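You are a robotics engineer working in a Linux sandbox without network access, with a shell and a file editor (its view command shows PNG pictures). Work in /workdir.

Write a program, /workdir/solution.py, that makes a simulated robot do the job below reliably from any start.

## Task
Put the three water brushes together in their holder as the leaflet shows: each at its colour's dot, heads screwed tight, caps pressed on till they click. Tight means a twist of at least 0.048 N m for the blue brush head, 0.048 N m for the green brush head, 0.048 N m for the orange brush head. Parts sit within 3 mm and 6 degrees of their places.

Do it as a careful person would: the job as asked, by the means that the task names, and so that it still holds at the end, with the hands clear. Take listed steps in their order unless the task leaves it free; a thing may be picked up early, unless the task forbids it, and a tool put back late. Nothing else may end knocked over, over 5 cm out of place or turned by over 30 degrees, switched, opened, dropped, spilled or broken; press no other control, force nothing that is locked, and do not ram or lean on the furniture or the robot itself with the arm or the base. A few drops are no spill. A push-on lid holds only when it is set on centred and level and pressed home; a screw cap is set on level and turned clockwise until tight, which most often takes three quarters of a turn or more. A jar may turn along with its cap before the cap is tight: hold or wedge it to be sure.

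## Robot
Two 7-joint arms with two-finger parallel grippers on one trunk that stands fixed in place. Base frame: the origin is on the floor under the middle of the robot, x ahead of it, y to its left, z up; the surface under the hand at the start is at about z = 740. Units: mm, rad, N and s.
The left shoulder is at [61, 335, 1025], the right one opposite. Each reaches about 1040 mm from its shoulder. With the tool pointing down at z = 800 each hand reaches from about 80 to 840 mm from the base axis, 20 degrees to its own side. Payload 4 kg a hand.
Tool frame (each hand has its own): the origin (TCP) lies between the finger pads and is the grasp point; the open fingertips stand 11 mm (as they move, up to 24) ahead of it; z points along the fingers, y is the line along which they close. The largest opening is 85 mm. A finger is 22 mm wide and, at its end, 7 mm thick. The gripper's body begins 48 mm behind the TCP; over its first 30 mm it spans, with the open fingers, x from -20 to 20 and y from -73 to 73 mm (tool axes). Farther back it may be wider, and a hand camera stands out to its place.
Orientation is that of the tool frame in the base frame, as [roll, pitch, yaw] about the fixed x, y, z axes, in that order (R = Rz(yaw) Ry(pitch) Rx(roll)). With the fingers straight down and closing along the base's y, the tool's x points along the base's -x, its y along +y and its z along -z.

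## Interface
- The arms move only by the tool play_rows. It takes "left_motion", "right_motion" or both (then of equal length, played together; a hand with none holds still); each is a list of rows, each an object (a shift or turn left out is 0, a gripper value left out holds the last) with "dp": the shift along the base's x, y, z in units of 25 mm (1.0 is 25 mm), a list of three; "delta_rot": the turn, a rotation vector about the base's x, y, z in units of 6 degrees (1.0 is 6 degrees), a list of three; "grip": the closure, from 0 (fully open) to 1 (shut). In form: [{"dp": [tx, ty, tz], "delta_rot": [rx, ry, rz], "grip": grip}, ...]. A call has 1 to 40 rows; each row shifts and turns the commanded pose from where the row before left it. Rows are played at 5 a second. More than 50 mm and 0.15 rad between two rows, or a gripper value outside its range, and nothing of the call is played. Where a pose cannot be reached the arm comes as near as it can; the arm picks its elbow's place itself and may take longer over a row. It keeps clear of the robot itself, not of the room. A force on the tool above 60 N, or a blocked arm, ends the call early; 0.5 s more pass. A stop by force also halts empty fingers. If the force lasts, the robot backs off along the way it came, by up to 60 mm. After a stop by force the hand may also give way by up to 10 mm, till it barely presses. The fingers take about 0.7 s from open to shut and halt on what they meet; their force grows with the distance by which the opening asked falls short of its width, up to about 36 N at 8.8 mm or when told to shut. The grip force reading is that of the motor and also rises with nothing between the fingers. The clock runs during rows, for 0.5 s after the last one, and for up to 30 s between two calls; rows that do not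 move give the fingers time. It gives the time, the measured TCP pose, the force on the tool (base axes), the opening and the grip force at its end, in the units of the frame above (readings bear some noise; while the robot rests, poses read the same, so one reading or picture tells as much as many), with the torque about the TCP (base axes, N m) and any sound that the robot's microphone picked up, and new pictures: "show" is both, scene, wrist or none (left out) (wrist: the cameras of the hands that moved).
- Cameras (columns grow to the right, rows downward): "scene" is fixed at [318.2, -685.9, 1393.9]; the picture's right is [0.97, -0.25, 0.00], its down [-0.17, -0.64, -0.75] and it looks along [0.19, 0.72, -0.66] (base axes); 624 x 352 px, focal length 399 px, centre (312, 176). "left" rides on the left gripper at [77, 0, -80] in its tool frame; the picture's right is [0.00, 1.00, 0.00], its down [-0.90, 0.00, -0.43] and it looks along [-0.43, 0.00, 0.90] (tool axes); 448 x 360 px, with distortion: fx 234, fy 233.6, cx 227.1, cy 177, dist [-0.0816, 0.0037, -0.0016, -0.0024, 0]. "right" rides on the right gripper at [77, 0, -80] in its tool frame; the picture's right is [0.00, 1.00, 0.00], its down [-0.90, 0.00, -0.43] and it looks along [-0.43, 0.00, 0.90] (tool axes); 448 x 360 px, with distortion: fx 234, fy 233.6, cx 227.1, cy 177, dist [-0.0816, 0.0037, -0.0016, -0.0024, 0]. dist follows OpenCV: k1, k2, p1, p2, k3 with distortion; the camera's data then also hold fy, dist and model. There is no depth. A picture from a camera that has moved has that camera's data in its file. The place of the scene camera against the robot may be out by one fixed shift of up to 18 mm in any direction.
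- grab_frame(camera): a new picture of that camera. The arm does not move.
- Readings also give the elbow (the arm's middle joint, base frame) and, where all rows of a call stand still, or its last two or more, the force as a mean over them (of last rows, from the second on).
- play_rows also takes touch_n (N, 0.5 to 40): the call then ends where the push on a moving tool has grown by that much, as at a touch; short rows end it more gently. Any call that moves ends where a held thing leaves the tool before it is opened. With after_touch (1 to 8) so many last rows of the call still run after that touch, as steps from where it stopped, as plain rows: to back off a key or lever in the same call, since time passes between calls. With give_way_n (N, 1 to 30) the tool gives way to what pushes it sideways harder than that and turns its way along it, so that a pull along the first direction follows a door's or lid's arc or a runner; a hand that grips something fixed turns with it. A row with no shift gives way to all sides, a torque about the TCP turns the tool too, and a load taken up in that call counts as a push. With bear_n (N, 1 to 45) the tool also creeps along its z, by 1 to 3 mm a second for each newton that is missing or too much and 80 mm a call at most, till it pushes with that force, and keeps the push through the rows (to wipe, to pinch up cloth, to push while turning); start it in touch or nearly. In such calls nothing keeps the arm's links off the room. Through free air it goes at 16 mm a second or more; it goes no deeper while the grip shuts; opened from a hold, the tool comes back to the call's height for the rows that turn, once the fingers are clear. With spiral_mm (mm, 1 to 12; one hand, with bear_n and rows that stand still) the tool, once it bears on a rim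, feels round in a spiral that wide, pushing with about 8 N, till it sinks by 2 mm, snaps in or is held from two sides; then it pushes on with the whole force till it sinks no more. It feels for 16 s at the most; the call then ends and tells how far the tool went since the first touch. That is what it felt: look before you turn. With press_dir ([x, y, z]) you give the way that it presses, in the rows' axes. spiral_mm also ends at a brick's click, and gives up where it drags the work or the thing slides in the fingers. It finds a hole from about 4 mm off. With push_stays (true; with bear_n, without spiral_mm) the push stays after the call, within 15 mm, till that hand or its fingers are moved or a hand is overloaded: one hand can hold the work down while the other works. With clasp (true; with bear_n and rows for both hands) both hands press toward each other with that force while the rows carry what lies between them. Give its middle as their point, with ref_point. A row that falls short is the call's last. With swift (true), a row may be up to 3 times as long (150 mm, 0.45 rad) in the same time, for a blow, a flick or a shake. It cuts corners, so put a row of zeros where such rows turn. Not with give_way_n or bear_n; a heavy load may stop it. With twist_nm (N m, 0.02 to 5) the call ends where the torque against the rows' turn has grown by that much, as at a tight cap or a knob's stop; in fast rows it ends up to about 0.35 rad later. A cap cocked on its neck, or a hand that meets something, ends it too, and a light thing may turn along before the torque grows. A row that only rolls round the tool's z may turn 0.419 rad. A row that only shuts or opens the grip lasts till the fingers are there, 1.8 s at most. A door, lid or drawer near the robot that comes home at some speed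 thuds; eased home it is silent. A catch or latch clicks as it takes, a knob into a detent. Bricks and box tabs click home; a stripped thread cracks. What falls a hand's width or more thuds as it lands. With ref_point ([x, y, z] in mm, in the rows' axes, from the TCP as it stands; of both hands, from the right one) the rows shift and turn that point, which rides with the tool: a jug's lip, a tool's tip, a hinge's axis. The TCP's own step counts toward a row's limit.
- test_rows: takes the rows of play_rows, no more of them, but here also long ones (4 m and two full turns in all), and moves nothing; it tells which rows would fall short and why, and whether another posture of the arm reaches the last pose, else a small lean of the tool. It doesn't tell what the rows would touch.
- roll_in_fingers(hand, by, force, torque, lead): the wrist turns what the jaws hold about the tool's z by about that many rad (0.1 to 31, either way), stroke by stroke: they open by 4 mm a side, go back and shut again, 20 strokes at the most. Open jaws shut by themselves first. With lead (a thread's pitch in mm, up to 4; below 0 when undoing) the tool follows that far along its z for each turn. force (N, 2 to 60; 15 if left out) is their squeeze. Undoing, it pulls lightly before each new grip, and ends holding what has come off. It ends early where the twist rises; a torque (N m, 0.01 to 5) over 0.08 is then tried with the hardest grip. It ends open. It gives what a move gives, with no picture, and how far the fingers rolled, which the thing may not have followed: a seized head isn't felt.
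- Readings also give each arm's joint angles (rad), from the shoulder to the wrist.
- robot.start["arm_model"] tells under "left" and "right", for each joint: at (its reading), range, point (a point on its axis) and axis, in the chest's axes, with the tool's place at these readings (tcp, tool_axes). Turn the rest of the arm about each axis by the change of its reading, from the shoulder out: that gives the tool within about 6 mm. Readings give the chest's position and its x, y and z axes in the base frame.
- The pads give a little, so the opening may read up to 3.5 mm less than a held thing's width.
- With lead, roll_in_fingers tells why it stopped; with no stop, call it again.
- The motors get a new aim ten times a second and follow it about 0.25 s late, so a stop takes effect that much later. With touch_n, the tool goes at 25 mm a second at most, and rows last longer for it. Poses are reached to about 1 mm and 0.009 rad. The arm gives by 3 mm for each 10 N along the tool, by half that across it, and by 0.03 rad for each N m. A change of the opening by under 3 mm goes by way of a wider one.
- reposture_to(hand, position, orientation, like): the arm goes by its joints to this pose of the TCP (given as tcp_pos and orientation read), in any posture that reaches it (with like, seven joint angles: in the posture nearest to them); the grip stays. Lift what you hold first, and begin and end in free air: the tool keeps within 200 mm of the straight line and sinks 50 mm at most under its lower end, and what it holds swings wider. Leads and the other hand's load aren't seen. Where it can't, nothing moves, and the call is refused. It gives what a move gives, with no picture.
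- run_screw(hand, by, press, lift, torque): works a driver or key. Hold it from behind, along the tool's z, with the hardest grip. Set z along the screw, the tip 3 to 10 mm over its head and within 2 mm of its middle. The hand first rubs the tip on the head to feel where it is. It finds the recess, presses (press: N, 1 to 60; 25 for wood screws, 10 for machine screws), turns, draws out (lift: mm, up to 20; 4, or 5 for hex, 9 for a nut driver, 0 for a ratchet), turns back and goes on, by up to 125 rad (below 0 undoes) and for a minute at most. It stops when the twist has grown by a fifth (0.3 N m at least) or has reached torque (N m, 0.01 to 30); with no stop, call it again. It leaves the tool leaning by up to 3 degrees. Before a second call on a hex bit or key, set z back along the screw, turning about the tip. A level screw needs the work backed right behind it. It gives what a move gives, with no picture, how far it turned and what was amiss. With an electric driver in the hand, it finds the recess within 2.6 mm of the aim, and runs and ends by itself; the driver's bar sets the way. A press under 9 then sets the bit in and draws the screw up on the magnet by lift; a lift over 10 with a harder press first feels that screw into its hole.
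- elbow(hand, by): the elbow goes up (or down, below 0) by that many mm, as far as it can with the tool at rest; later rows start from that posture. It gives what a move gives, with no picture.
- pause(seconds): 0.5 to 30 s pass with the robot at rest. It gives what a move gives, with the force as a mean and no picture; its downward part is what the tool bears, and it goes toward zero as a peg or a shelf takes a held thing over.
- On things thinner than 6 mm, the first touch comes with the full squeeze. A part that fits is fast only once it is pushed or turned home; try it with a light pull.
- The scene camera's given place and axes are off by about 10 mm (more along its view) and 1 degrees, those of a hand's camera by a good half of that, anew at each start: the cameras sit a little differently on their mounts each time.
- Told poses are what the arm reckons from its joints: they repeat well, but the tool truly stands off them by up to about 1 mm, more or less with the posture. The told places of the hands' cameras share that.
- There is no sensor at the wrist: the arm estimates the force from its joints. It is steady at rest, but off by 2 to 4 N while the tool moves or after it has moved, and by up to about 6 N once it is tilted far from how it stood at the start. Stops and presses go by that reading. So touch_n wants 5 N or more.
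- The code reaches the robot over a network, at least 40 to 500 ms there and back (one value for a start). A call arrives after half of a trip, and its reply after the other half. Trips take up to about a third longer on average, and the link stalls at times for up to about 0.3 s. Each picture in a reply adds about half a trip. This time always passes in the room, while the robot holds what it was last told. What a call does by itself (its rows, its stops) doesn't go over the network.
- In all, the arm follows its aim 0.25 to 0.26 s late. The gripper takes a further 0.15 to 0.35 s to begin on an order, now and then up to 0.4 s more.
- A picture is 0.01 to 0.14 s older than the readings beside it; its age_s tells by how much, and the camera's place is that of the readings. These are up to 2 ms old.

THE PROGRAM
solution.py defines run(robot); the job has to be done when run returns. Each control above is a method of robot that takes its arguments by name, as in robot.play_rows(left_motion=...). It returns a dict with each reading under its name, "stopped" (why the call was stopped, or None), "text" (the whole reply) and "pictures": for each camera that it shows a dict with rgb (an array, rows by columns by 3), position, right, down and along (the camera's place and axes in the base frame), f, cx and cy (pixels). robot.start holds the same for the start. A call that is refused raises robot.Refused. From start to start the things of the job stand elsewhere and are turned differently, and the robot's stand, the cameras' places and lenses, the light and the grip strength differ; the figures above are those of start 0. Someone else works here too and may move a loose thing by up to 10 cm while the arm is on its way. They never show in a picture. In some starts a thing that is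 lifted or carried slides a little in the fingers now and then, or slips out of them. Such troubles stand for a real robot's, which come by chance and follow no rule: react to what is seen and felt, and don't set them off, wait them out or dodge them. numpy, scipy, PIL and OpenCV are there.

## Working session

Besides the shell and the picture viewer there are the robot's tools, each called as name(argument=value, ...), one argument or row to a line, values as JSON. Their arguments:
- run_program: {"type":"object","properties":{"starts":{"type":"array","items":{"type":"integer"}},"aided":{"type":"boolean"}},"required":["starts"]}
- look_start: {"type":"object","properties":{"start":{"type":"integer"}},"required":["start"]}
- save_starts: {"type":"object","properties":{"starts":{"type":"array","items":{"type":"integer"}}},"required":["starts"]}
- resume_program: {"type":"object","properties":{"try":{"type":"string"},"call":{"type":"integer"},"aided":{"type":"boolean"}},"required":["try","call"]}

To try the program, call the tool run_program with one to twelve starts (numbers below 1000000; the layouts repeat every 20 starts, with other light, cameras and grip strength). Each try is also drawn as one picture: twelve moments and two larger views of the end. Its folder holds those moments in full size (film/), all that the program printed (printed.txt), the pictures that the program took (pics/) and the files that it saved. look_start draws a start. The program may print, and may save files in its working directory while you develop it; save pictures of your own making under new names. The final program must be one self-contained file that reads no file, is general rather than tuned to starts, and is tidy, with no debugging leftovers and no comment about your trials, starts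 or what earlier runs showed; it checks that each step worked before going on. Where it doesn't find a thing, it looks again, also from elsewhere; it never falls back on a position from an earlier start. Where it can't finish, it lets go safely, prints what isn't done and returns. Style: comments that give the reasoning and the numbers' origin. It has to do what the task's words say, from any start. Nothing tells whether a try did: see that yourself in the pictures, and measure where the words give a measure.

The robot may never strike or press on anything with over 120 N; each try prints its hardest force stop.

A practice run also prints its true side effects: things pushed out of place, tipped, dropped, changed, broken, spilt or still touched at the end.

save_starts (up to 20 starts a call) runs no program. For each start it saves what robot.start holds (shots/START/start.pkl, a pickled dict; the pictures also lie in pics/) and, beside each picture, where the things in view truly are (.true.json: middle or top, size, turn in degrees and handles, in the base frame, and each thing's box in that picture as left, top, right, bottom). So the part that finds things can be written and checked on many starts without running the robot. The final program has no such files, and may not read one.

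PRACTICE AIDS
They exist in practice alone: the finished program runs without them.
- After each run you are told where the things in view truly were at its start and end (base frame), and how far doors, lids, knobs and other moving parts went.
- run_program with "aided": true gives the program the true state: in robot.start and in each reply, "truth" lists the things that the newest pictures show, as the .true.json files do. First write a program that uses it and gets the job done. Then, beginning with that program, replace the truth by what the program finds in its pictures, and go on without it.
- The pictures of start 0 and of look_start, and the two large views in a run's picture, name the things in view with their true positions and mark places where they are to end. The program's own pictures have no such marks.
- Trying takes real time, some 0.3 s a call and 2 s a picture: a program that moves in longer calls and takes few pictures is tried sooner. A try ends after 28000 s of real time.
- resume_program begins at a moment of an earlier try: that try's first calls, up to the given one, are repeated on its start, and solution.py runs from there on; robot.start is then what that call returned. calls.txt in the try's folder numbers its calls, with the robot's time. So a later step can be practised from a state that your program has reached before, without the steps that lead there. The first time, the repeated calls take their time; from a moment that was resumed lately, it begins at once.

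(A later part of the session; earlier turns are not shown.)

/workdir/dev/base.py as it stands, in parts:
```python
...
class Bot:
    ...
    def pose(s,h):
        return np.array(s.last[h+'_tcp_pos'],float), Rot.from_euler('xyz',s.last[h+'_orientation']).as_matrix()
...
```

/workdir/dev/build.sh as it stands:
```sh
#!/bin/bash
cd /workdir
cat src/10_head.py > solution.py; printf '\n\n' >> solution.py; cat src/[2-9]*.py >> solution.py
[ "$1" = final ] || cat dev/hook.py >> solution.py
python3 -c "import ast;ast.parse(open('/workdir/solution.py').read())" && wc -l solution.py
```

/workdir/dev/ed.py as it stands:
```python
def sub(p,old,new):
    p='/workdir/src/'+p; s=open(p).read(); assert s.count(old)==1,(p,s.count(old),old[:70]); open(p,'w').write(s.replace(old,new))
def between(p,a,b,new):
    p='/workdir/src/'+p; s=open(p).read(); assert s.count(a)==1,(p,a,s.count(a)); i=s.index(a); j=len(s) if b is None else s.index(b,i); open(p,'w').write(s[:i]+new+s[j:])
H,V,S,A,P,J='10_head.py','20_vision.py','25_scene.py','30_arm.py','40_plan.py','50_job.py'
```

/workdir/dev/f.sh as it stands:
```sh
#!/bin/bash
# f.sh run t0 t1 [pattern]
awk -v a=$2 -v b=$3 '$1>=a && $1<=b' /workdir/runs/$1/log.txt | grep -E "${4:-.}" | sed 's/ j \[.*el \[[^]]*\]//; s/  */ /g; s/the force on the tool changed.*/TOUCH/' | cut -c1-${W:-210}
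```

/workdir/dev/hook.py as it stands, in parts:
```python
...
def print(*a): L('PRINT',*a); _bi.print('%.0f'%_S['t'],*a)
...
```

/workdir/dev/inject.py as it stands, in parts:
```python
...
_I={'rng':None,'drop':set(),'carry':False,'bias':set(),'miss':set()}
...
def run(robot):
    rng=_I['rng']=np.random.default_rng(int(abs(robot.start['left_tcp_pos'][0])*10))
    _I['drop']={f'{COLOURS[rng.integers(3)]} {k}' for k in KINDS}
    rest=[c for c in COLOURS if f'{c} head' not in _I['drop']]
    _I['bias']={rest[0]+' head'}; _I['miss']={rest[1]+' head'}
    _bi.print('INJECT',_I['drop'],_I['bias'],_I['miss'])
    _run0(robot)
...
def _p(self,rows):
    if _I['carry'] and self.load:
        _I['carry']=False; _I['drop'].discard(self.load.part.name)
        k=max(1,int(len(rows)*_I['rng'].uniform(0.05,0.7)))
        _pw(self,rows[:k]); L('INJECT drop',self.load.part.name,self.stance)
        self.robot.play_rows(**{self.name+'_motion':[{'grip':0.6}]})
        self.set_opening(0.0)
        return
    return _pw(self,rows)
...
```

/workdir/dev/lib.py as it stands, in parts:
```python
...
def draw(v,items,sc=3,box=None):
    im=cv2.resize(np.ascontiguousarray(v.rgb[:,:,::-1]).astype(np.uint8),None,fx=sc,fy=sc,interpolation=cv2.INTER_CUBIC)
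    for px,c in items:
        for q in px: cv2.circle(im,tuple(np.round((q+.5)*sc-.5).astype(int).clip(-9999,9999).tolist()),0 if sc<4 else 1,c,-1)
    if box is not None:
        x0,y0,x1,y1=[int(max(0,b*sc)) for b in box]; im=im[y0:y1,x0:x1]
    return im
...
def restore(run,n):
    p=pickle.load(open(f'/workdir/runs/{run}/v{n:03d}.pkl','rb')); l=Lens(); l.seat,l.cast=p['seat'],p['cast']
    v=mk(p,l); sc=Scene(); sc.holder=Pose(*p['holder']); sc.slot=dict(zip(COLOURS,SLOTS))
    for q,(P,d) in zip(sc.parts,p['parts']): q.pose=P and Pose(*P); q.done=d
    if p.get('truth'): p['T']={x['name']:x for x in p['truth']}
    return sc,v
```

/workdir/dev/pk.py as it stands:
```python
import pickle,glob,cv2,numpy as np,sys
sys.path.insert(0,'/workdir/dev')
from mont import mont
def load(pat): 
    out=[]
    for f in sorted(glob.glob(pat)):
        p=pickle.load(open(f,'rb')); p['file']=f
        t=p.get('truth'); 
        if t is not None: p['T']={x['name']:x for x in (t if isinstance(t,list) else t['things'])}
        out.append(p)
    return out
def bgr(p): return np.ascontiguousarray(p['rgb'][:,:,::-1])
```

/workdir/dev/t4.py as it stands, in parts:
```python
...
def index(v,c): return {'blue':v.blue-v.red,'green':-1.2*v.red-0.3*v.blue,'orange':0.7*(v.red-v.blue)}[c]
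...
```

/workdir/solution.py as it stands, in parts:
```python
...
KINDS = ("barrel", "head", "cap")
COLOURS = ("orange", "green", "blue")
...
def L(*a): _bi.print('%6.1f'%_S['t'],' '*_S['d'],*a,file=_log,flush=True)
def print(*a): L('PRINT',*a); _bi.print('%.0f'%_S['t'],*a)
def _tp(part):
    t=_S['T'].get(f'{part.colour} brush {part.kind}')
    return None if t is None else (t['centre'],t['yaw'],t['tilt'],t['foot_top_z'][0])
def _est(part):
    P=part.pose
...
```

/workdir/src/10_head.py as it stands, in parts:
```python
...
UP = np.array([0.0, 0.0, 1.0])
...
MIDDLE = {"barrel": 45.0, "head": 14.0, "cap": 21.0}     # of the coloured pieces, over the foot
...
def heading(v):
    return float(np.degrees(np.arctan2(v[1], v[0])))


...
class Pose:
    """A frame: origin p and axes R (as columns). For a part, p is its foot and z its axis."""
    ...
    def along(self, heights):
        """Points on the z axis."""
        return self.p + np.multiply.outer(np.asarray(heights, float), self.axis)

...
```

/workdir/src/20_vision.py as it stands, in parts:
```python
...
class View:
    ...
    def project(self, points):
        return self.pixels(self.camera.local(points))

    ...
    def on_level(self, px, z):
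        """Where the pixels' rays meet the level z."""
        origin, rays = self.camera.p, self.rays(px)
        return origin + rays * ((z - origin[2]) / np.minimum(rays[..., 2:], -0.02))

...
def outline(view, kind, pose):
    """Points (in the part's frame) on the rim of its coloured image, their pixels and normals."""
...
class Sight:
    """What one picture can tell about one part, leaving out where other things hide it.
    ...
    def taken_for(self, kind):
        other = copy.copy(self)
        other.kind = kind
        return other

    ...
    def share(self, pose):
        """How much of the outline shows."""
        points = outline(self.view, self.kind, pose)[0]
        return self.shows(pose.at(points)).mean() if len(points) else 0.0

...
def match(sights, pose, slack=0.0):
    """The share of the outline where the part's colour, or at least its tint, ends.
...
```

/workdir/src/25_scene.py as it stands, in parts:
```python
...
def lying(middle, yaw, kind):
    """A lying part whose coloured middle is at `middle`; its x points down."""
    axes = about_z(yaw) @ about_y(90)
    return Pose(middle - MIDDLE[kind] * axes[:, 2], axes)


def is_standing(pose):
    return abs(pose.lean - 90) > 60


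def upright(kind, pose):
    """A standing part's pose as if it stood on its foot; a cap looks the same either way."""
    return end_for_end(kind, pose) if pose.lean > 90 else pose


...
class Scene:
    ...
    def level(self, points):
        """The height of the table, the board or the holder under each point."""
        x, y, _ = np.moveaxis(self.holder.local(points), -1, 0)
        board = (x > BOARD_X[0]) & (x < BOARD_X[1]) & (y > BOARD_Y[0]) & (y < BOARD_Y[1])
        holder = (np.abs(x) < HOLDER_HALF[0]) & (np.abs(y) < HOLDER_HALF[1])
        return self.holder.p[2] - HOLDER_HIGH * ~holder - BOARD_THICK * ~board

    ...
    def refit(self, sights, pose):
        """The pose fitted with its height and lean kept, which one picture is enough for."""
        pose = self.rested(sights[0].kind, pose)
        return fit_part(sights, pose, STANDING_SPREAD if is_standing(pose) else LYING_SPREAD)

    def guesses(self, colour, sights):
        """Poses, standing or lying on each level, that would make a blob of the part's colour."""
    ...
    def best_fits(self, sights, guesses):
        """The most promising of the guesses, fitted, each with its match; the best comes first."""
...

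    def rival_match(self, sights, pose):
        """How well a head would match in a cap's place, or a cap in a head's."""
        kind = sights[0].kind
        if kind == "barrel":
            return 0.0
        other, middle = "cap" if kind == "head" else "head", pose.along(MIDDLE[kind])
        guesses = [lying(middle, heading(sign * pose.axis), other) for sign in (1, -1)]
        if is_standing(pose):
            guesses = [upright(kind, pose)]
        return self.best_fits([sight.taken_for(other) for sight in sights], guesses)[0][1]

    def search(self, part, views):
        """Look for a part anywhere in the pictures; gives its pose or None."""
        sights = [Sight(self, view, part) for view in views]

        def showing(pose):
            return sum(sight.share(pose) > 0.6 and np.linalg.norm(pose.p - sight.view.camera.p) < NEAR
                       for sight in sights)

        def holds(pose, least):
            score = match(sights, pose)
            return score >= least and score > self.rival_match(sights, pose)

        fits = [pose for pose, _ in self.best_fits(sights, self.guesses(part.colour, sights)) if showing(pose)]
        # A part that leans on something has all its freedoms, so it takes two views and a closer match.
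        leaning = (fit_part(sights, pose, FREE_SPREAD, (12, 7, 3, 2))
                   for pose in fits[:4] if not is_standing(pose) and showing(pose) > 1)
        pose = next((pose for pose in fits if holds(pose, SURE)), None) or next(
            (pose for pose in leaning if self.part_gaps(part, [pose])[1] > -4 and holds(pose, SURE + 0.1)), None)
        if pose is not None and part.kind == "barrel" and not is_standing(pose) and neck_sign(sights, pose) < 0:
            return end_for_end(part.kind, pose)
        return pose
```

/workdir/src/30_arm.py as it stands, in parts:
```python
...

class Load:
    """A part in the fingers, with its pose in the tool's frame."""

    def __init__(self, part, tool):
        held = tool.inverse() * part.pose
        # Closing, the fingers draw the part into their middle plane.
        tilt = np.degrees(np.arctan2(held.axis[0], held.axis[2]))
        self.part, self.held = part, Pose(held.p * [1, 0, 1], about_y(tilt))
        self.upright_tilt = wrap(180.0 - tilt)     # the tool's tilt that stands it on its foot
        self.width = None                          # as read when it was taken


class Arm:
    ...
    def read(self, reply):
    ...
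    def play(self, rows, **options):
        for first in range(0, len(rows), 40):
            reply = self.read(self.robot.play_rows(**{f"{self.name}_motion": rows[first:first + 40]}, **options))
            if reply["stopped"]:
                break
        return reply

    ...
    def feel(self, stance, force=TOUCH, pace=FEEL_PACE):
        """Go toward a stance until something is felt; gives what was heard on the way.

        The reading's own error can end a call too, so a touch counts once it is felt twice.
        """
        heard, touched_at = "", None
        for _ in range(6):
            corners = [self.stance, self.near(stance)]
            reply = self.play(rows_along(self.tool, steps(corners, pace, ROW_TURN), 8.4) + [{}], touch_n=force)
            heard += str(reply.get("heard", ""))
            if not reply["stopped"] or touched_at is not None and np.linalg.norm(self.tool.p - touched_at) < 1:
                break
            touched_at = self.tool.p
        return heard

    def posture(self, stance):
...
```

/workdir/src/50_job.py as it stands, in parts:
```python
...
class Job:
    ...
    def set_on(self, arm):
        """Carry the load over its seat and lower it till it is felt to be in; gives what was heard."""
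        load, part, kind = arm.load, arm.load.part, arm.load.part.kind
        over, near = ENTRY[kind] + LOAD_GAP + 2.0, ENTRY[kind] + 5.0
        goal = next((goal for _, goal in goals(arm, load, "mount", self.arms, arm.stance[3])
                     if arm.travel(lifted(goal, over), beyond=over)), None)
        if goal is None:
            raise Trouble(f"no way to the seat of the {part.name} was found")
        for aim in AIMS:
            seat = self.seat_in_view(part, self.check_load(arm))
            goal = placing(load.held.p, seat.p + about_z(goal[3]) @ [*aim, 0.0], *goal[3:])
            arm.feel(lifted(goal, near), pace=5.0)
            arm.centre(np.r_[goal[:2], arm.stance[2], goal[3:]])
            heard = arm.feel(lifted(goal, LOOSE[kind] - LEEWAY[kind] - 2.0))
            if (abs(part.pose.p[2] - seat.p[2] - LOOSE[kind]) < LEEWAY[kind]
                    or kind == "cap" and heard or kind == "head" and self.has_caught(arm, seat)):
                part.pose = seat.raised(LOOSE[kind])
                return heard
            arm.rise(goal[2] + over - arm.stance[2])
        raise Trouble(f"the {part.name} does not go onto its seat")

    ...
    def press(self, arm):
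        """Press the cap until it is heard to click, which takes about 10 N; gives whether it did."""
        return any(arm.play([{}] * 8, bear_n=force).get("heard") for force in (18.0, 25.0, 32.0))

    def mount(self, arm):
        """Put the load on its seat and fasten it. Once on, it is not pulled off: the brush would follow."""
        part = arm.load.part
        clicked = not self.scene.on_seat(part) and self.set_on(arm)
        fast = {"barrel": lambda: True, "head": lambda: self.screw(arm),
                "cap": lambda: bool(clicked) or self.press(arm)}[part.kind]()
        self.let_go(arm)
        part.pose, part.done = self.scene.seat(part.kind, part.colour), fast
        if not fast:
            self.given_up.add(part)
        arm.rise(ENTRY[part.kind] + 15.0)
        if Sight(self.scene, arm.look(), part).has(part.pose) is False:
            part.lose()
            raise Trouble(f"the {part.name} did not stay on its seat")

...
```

View /workdir/runs/015_start59/film.png

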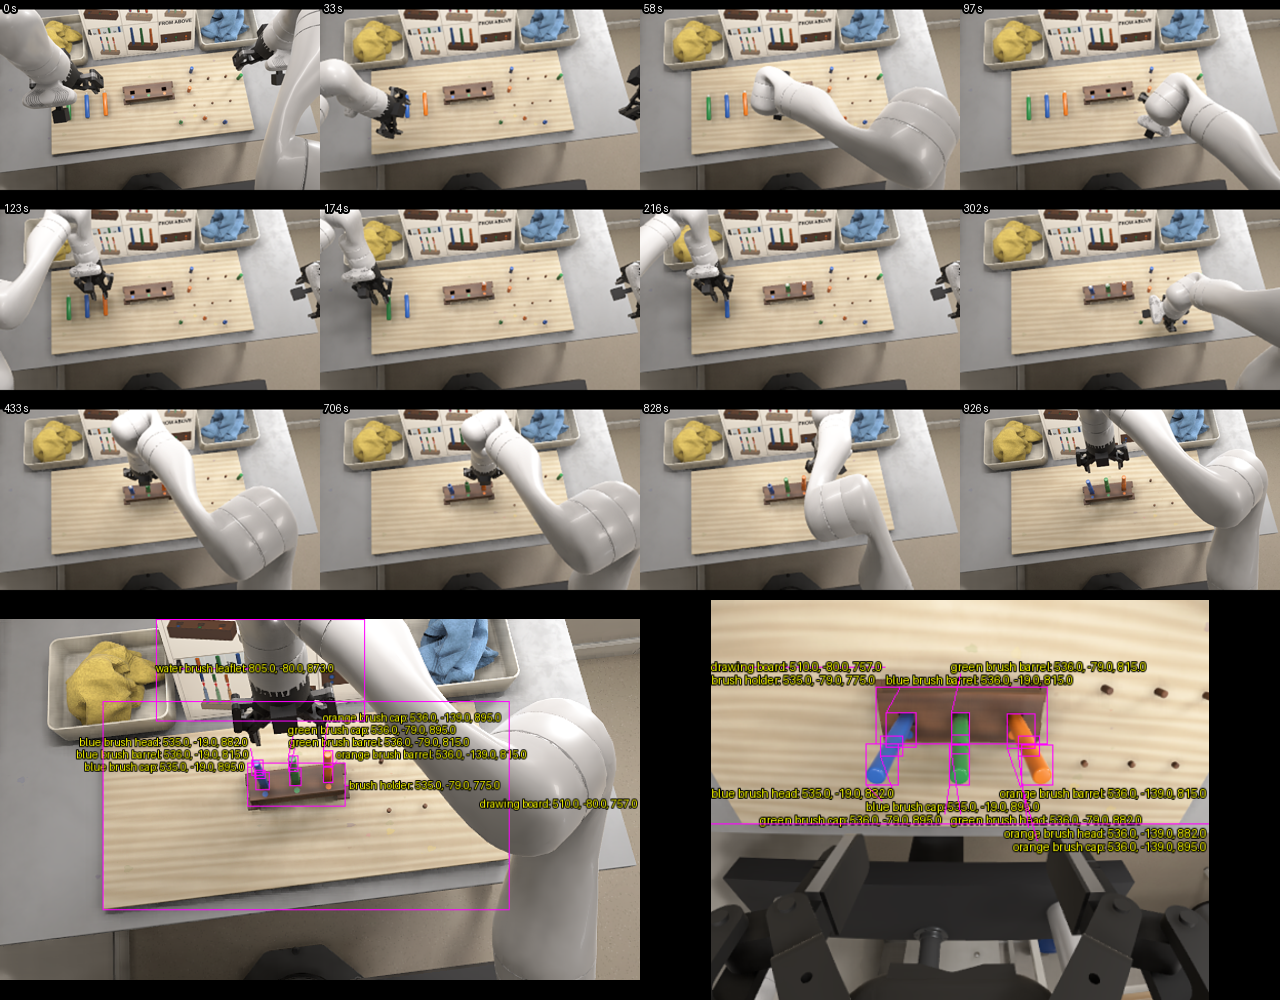

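```bash
cd /workdir; grep -ho "heard: [a-z ]*" runs/015_*/log.txt | sort | uniq -c; for r in runs/015_*; do echo -n "${r#runs/015_start}:$(grep -c 'heard: .*click' $r/log.txt) "; done; echo; grep -h -A7 " screw " runs/015_start58/log.txt | sed 's/ j \[.* el \[[^]]*\]//; s/  */ /g' | cut -c1-230 | head -28; W=200 dev/f.sh 015_start59 262 300 "take|CONF|SEARCH|PRINT|LOOK"
```

```text
     16 heard: snap
     20 heard: snap stopped in row 
      1 heard: thud
40:0 43:0 45:0 46:0 49:0 50:0 53:0 54:0 55:0 57:0 58:0 59:0 
 329.4 screw left 
 390.6 . l [435.2 -89.8 888.3 -55.7 -0.7] w 23.6 F [-0.3, 1.1, 1.7] fingers rolled: 15.359 strokes: 6
 392.2 . l [435.2 -89.8 888.3 -55.7 -0.7] w 14.8 F [-0.5, 0.6, 1.6]
 429.4 . l [435.5 -89.1 887.1 123.5 0.4] w 22.4 F [-0.3, 1.4, 0.7] fingers rolled: 3.944 strokes: 4 stopped: the twist at the wrist rose to the torque asked for
 430.8 . l [435.5 -89.1 887.1 123.5 0.4] w 14.8 F [-0.6, 1.3, 1.0]
 432.3 . l [435.4 -89.1 887.2 136.4 0.4] w 14.8 F [-0.3, 0.5, 1.7]
 433.7 . l [435.5 -89.1 887.2 136.4 0.4] w 30.0 F [-0.7, 0.9, 1.7]
 435.2 . l [435.4 -88.7 911.3 136.4 0.4] w 30.0 F [0.1, 1.1, 0.4]
--
 479.5 screw left 
 542.2 . l [435.5 -29.6 886.8 296.7 -1. ] w 22.4 F [-0.5, 1.0, 0.7] fingers rolled: 16.057 strokes: 6
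 543.8 . l [435.5 -29.6 886.9 296.7 -1. ] w 14.8 F [-0.7, 1.0, 0.4]
 578.9 . l [435.6 -28.8 886. 452.9 0.7] w 22.8 F [-0.9, 2.0, 1.1] fingers rolled: 3.491 strokes: 4 stopped: the twist at the wrist rose to the torque asked for
 580.4 . l [435.6 -28.8 886. 452.9 0.7] w 14.8 F [-1.0, 1.8, 1.3]
 581.8 . l [436. -28.9 886.1 465.7 0.5] w 14.8 F [-0.9, 0.9, 1.0]
 583.2 . l [436. -28.8 886.1 465.7 0.5] w 30.0 F [-0.9, 0.7, 0.9]
 584.7 . l [435.3 -28.9 910.5 465.7 0.5] w 30.0 F [0.3, 0.3, 0.0]
--
 634.9 screw right 
 697.2 . r [ 434.3 31. 885.7 -337.3 -0.1] w 22.8 F [-0.7, 0.1, 0.0] fingers rolled: 15.533 strokes: 6
 698.9 . r [ 434.3 31. 885.6 -337.3 -0.1] w 14.8 F [-0.4, 0.2, 0.0]
 735.4 . r [ 434.7 29.7 884.2 -503.1 0. ] w 22.4 F [-1.0, -0.1, 0.2] fingers rolled: 3.927 strokes: 4 stopped: the twist at the wrist rose to the torque asked for
 736.9 . r [ 434.6 29.7 884.2 -503.1 0. ] w 14.8 F [-0.9, -0.1, 0.3]
 738.3 . r [ 434.5 29.9 884.3 -490.2 -0.1] w 14.8 F [0.9, -0.3, 1.1]
 739.8 . r [ 434.5 29.9 884.3 -490.2 -0.1] w 30.0 F [0.9, -0.3, 0.9]
 741.3 . r [ 434.8 29.5 908.3 -490.2 -0.1] w 30.0 F [0.8, 1.0, -0.6]
 263.2 take Plan(4.59 right [ 521.3 -240.7 783.8 -149.7 50. ] 30.0 stand [ 552.6 -297.4 785.2 120. -40. ]) orange head 
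 270.2 LOOK 32
 270.2 PRINT Trying again: the orange head is not where it was.
 285.4 LOOK 33
 288.7 LOOK 34
 288.7 SEARCH orange head [v32,v33,v34] (array([ 409. , -280.8, 783.2]), 0, '0.92') None
 288.7 take Plan(0.62 right [ 409. -280.8 786.2 270. 0. ] 30.0 mount [ 535.2 -139.8 884.2 -98. 0. ]) orange head 
 293.1 LOOK 35
 293.1 CONF orange head ([408.5, -279.8, 783.2], 0, 0.0) None m 0.87 r 0.50
```

```bash
cd /workdir; W=200 dev/f.sh 015_start59 0 125 "SEARCH orange|LOOK 1[2-9]|find"; cat > dev/t11.py <<'E'
exec(open('/workdir/dev/lib.py').read())
vs=[restore('015_start59',n) for n in (13,14)]
sc=vs[0][0]; V=[v for _,v in vs]
ims=[]
for kind in ('head','cap'):
    part=sc.part(kind,'orange'); ss=[Sight(sc,v,part) for v in V]
    for P,m in sc.best_fits(ss,sc.guesses('orange',ss))[:4]: print(kind,P.along(MIDDLE[kind]),round(P.lean),'m %.2f r %.2f'%(m,sc.rival_match(ss,P)),[round(s.share(P),2) for s in ss],[round(match([s],P),2) for s in ss])
P=sc.search(sc.part('head','orange'),V)
cv2.imwrite('/workdir/pics/a.png',np.hstack([draw(v,[(outline(v,'head',P)[1],(255,0,255))],1.5) for v in V]))
E
python3 dev/t11.py
```

```text
 26.8 find [orange barrel,green barrel,blue barrel] 
 32.8 SEARCH orange barrel [v6,v7] (array([513.4, 88. , 764.4]), 90, '0.95') None
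 58.3 LOOK 12
 58.3 find [orange head,green head,blue head,orange cap,green cap,blue cap] 
 61.7 LOOK 13
 64.8 LOOK 14
 64.8 SEARCH orange head [v6,v7,v13,v14] (array([ 523.2, -238.4, 764.7]), 90, '0.71') None
 64.8 SEARCH orange cap [v6,v7,v13,v14] None None
 76.0 LOOK 15
 76.0 SEARCH orange cap [v7,v13,v14,v15] None None
 82.5 LOOK 16
 82.5 SEARCH orange cap [v13,v14,v15,v16] None None
 87.0 LOOK 17
 87.0 SEARCH orange cap [v14,v15,v16,v17] None None
 92.6 LOOK 18
 92.6 SEARCH orange cap [v15,v16,v17,v18] None None
 99.3 LOOK 19
 99.3 SEARCH orange cap [v16,v17,v18,v19] (array([ 527.1, -236. , 778.2]), 0, '0.72') None
head [ 533.56 -232.35  764.68] 90 m 0.83 r 0.66 [np.float64(1.0), np.float64(0.0)] [np.float64(0.83), 0.0]
head [ 531.64 -233.63  764.68] 90 m 0.64 r 0.64 [np.float64(1.0), np.float64(0.0)] [np.float64(0.64), 0.0]
head [ 528.04 -235.51  771.18] 0 m 0.33 r 0.90 [np.float64(1.0), np.float64(0.0)] [np.float64(0.33), 0.0]
head [ 407.73 -280.54  771.18] 0 m 0.19 r 0.27 [np.float64(0.09), np.float64(0.0)] [np.float64(0.19), 0.0]
cap [ 523.95 -236.71  778.18] 0 m 0.90 r 0.37 [np.float64(1.0), np.float64(0.0)] [np.float64(0.9), 0.0]
cap [ 536.33 -230.32  764.18] 90 m 0.66 r 0.83 [np.float64(1.0), np.float64(0.0)] [np.float64(0.66), 0.0]
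cap [ 407.15 -282.07  778.18] 0 m 0.28 r 0.21 [np.float64(0.1), np.float64(0.0)] [np.float64(0.28), 0.0]
cap [ 413.27 -283.14  764.18] 90 m 0.00 r 0.00 [np.float64(0.47), np.float64(0.0)] [np.float64(0.0), 0.0]
```

View /workdir/pics/a.png

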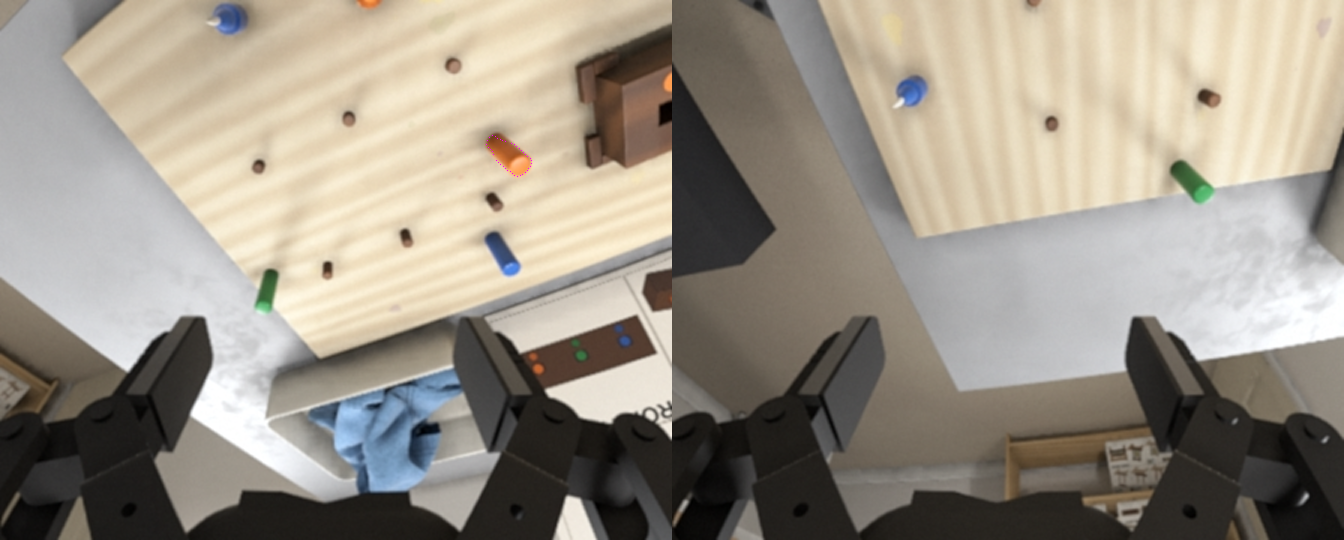

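```bash
cd /workdir; cat dev/t10.py | head -40; cat > /tmp/e.py <<'E'
exec(open('/workdir/dev/ed.py').read())
between(S,'    def rival_match','    def search','''    def rival_match(self, sights, pose):
        """How well a head would match in a cap's place, or a cap in a head's.

        In one view, what seems to lie may as well stand, a little nearer along the same ray.
        """
        kind = sights[0].kind
        if kind == "barrel":
            return 0.0
        other, middle = "cap" if kind == "head" else "head", pose.along(MIDDLE[kind])
        if is_standing(pose):
            guesses = [upright(kind, pose)]
        else:
            guesses = [lying(middle, heading(sign * pose.axis), other) for sign in (1, -1)]
            for sight in sights:
                on_ray = sight.view.on_level(sight.view.project(middle), self.level(middle) + MIDDLE[other])
                guesses.append(Pose(on_ray - MIDDLE[other] * UP, self.holder.R))
        return self.best_fits([sight.taken_for(other) for sight in sights], guesses)[0][1]

''')
sub(A,'''        """Go toward a stance until something is felt; gives what was heard on the way.
''','''        """Go toward a stance until something is felt; gives whether a click was heard on the way.
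''')
sub(A,'heard, touched_at = "", None','clicked, touched_at = False, None')
sub(A,'heard += str(reply.get("heard", ""))','clicked = clicked or has_click(reply)')
sub(A,'        return heard\n','        return clicked\n')
sub(A,'''class Load:''','''def has_click(reply):
    return any(sound in str(reply.get("heard")) for sound in ("snap", "click"))


class Load:''')
sub(J,'is felt to be in; gives what was heard."""','is felt to be in; gives whether it clicked."""')
sub(J,'heard = arm.feel(','clicked = arm.feel(')
sub(J,'kind == "cap" and heard or','kind == "cap" and clicked or')
sub(J,'                return heard\n','                return clicked\n')
sub(J,'any(arm.play([{}] * 8, bear_n=force).get("heard") for','any(has_click(arm.play([{}] * 8, bear_n=force)) for')
sub(J,'lambda: bool(clicked) or','lambda: clicked or')
E
python3 /tmp/e.py; dev/build.sh
cat > dev/t15.py <<'E'
exec(open('/workdir/dev/lib.py').read())
import re
vs=[restore('015_start59',n) for n in (6,7,13,14)]
sc=vs[2][0]; V=[v for _,v in vs]
for kind in ('head','cap'):
    P=sc.search(sc.part(kind,'orange'),V); print(kind,P and (P.p,P.lean))
# truly lying heads and caps at the close looks
for run in sorted(glob.glob('/workdir/runs/01[2-5]_*')):
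    L=open(run+'/log.txt').read(); out=[]
    for n,c,k in re.findall(r'LOOK (\d+) *\n.*CONF (\w+) (head|cap) \(\[[^]]*\], -?\d+, 90\.0\)',L):
        sc,v=restore(os.path.basename(run),int(n)); part=sc.part(k,c); s=[Sight(sc,v,part)]; P=sc.refit(s,part.pose)
        out.append('%s%s %.2f/%.2f'%(c[0],k[0],match(s,P),sc.rival_match(s,P)))
    if out: print(run[-11:],*out)
E
python3 dev/t15.py
```

```text
# search regression over logged runs: every logged view pair of the survey
exec(open('/workdir/dev/lib.py').read())
import re
bad=0;n=0;ms={}
for d in sorted(glob.glob('runs/01[0-9]_start*')):
    run=d[5:]
    if not os.path.exists(d+'/log.txt'): continue
    seen=set()
    for l in open(d+'/log.txt'):
        m=re.search(r'SEARCH (\w+) (\w+) \[(.*?)\] (.*)',l)
        if not m or (m[1],m[2]) in seen: continue
        c,k=m[1],m[2]; ns=[int(x[1:]) for x in m[3].split(',')]
        t=re.search(r'\(\[([^\]]*)\], (\S+), (\d+), \S+\)$',m[4])
        if not t: continue
        sc,_=restore(run,ns[-1]); vs=[restore(run,i)[1] for i in ns]; part=sc.part(k,c); part.pose=None
        P=sc.search(part,vs); T=np.array(eval(t[1])); n+=1
        if P is None: print(run,c,k,ns,'none'); continue
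        seen.add((c,k)); e=np.linalg.norm(P.along(LENGTH[k]/2)-T); sco=match([Sight(sc,v,part) for v in vs],P); ms.setdefault(c+k,[]).append(sco)
        if e>4.5 or abs(P.lean-int(t[3]))>10: print(run,c,k,ns,'BAD %.1f'%e,P.lean,sco)
print(n,{k:'%.2f/%.2f'%(min(v),np.median(v)) for k,v in ms.items()})
1848 solution.py
head None
cap (array([ 523.73, -236.73,  757.18]), 0.0009380734736987109)
012_start28 oh 0.91/0.55 oh 0.94/0.55 oh 0.92/0.65 oh 0.93/0.61 oh 0.91/0.68 oh 0.94/0.63 oh 0.91/0.70 oh 0.93/0.66 oh 0.91/0.65 oh 0.94/0.69
014_start35 bc 0.93/0.64 bc 0.93/0.63 bc 0.95/0.59 bc 0.92/0.70 bc 0.93/0.62 bc 0.93/0.73 bc 0.95/0.62 bc 0.92/0.64 bc 0.92/0.70 bc 0.93/0.62 bc 0.95/0.57
015_start53 gc 0.86/0.58 gc 0.85/0.68 gc 0.79/0.47 gc 0.85/0.49
015_start54 bh 0.90/0.56 bh 0.94/0.55
015_start59 bc 0.92/0.57 bc 0.93/0.63 bc 0.95/0.61 bc 0.93/0.69 bc 0.92/0.72 bc 0.93/0.61 bc 0.95/0.61
```

```bash
cd /workdir; sed -i "s/runs\/01\[0-9\]_start/runs\/01[34]_start/" dev/t10.py; timeout 500 python3 dev/t10.py | tail -14 | cut -c1-300
python3 - <<'E'
s=open('/workdir/dev/inject.py').read()
a=s.index("    _I['drop']={f'{COL"); b=s.index("    _bi.print('INJECT'")
s=s[:a]+"    _I['drop']={f'{c} {k}' for k in KINDS for c in COLOURS if rng.random()<0.7}\n"+s[b:]
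s=s.replace("_bi.print('INJECT',_I['drop'],_I['bias'],_I['miss'])","_bi.print('INJECT',len(_I['drop']))")
s=s.replace("uniform(0.05,0.7)","uniform(0.05,0.95)")
s+='''
def print(*a):
    L('PRINT',*a)
    if 'Trying' not in a[0]: _bi.print('%.0f'%_S['t'],*a)
'''
open('/workdir/dev/inject2.py','w').write(s)
E
dev/build.sh; cat dev/inject2.py >> solution.py; python3 -c "import ast;ast.parse(open('/workdir/solution.py').read())"
```

```text
013_start28 green head [6, 7, 13, 14] none
014_start19 orange head [6, 7, 13, 14] none
014_start19 green head [6, 7, 13, 14] none
014_start35 orange cap [6, 7, 13, 14] BAD 5.0 0.000503571590570124 0.8474533996539069
75 {'orangebarrel': '0.94/0.96', 'greenbarrel': '0.95/0.95', 'bluebarrel': '0.97/0.98', 'orangehead': '0.73/0.91', 'greenhead': '0.81/0.92', 'bluehead': '0.70/0.91', 'orangecap': '0.76/0.91', 'greencap': '0.73/0.92', 'bluecap': '0.82/0.92'}
1848 solution.py
```

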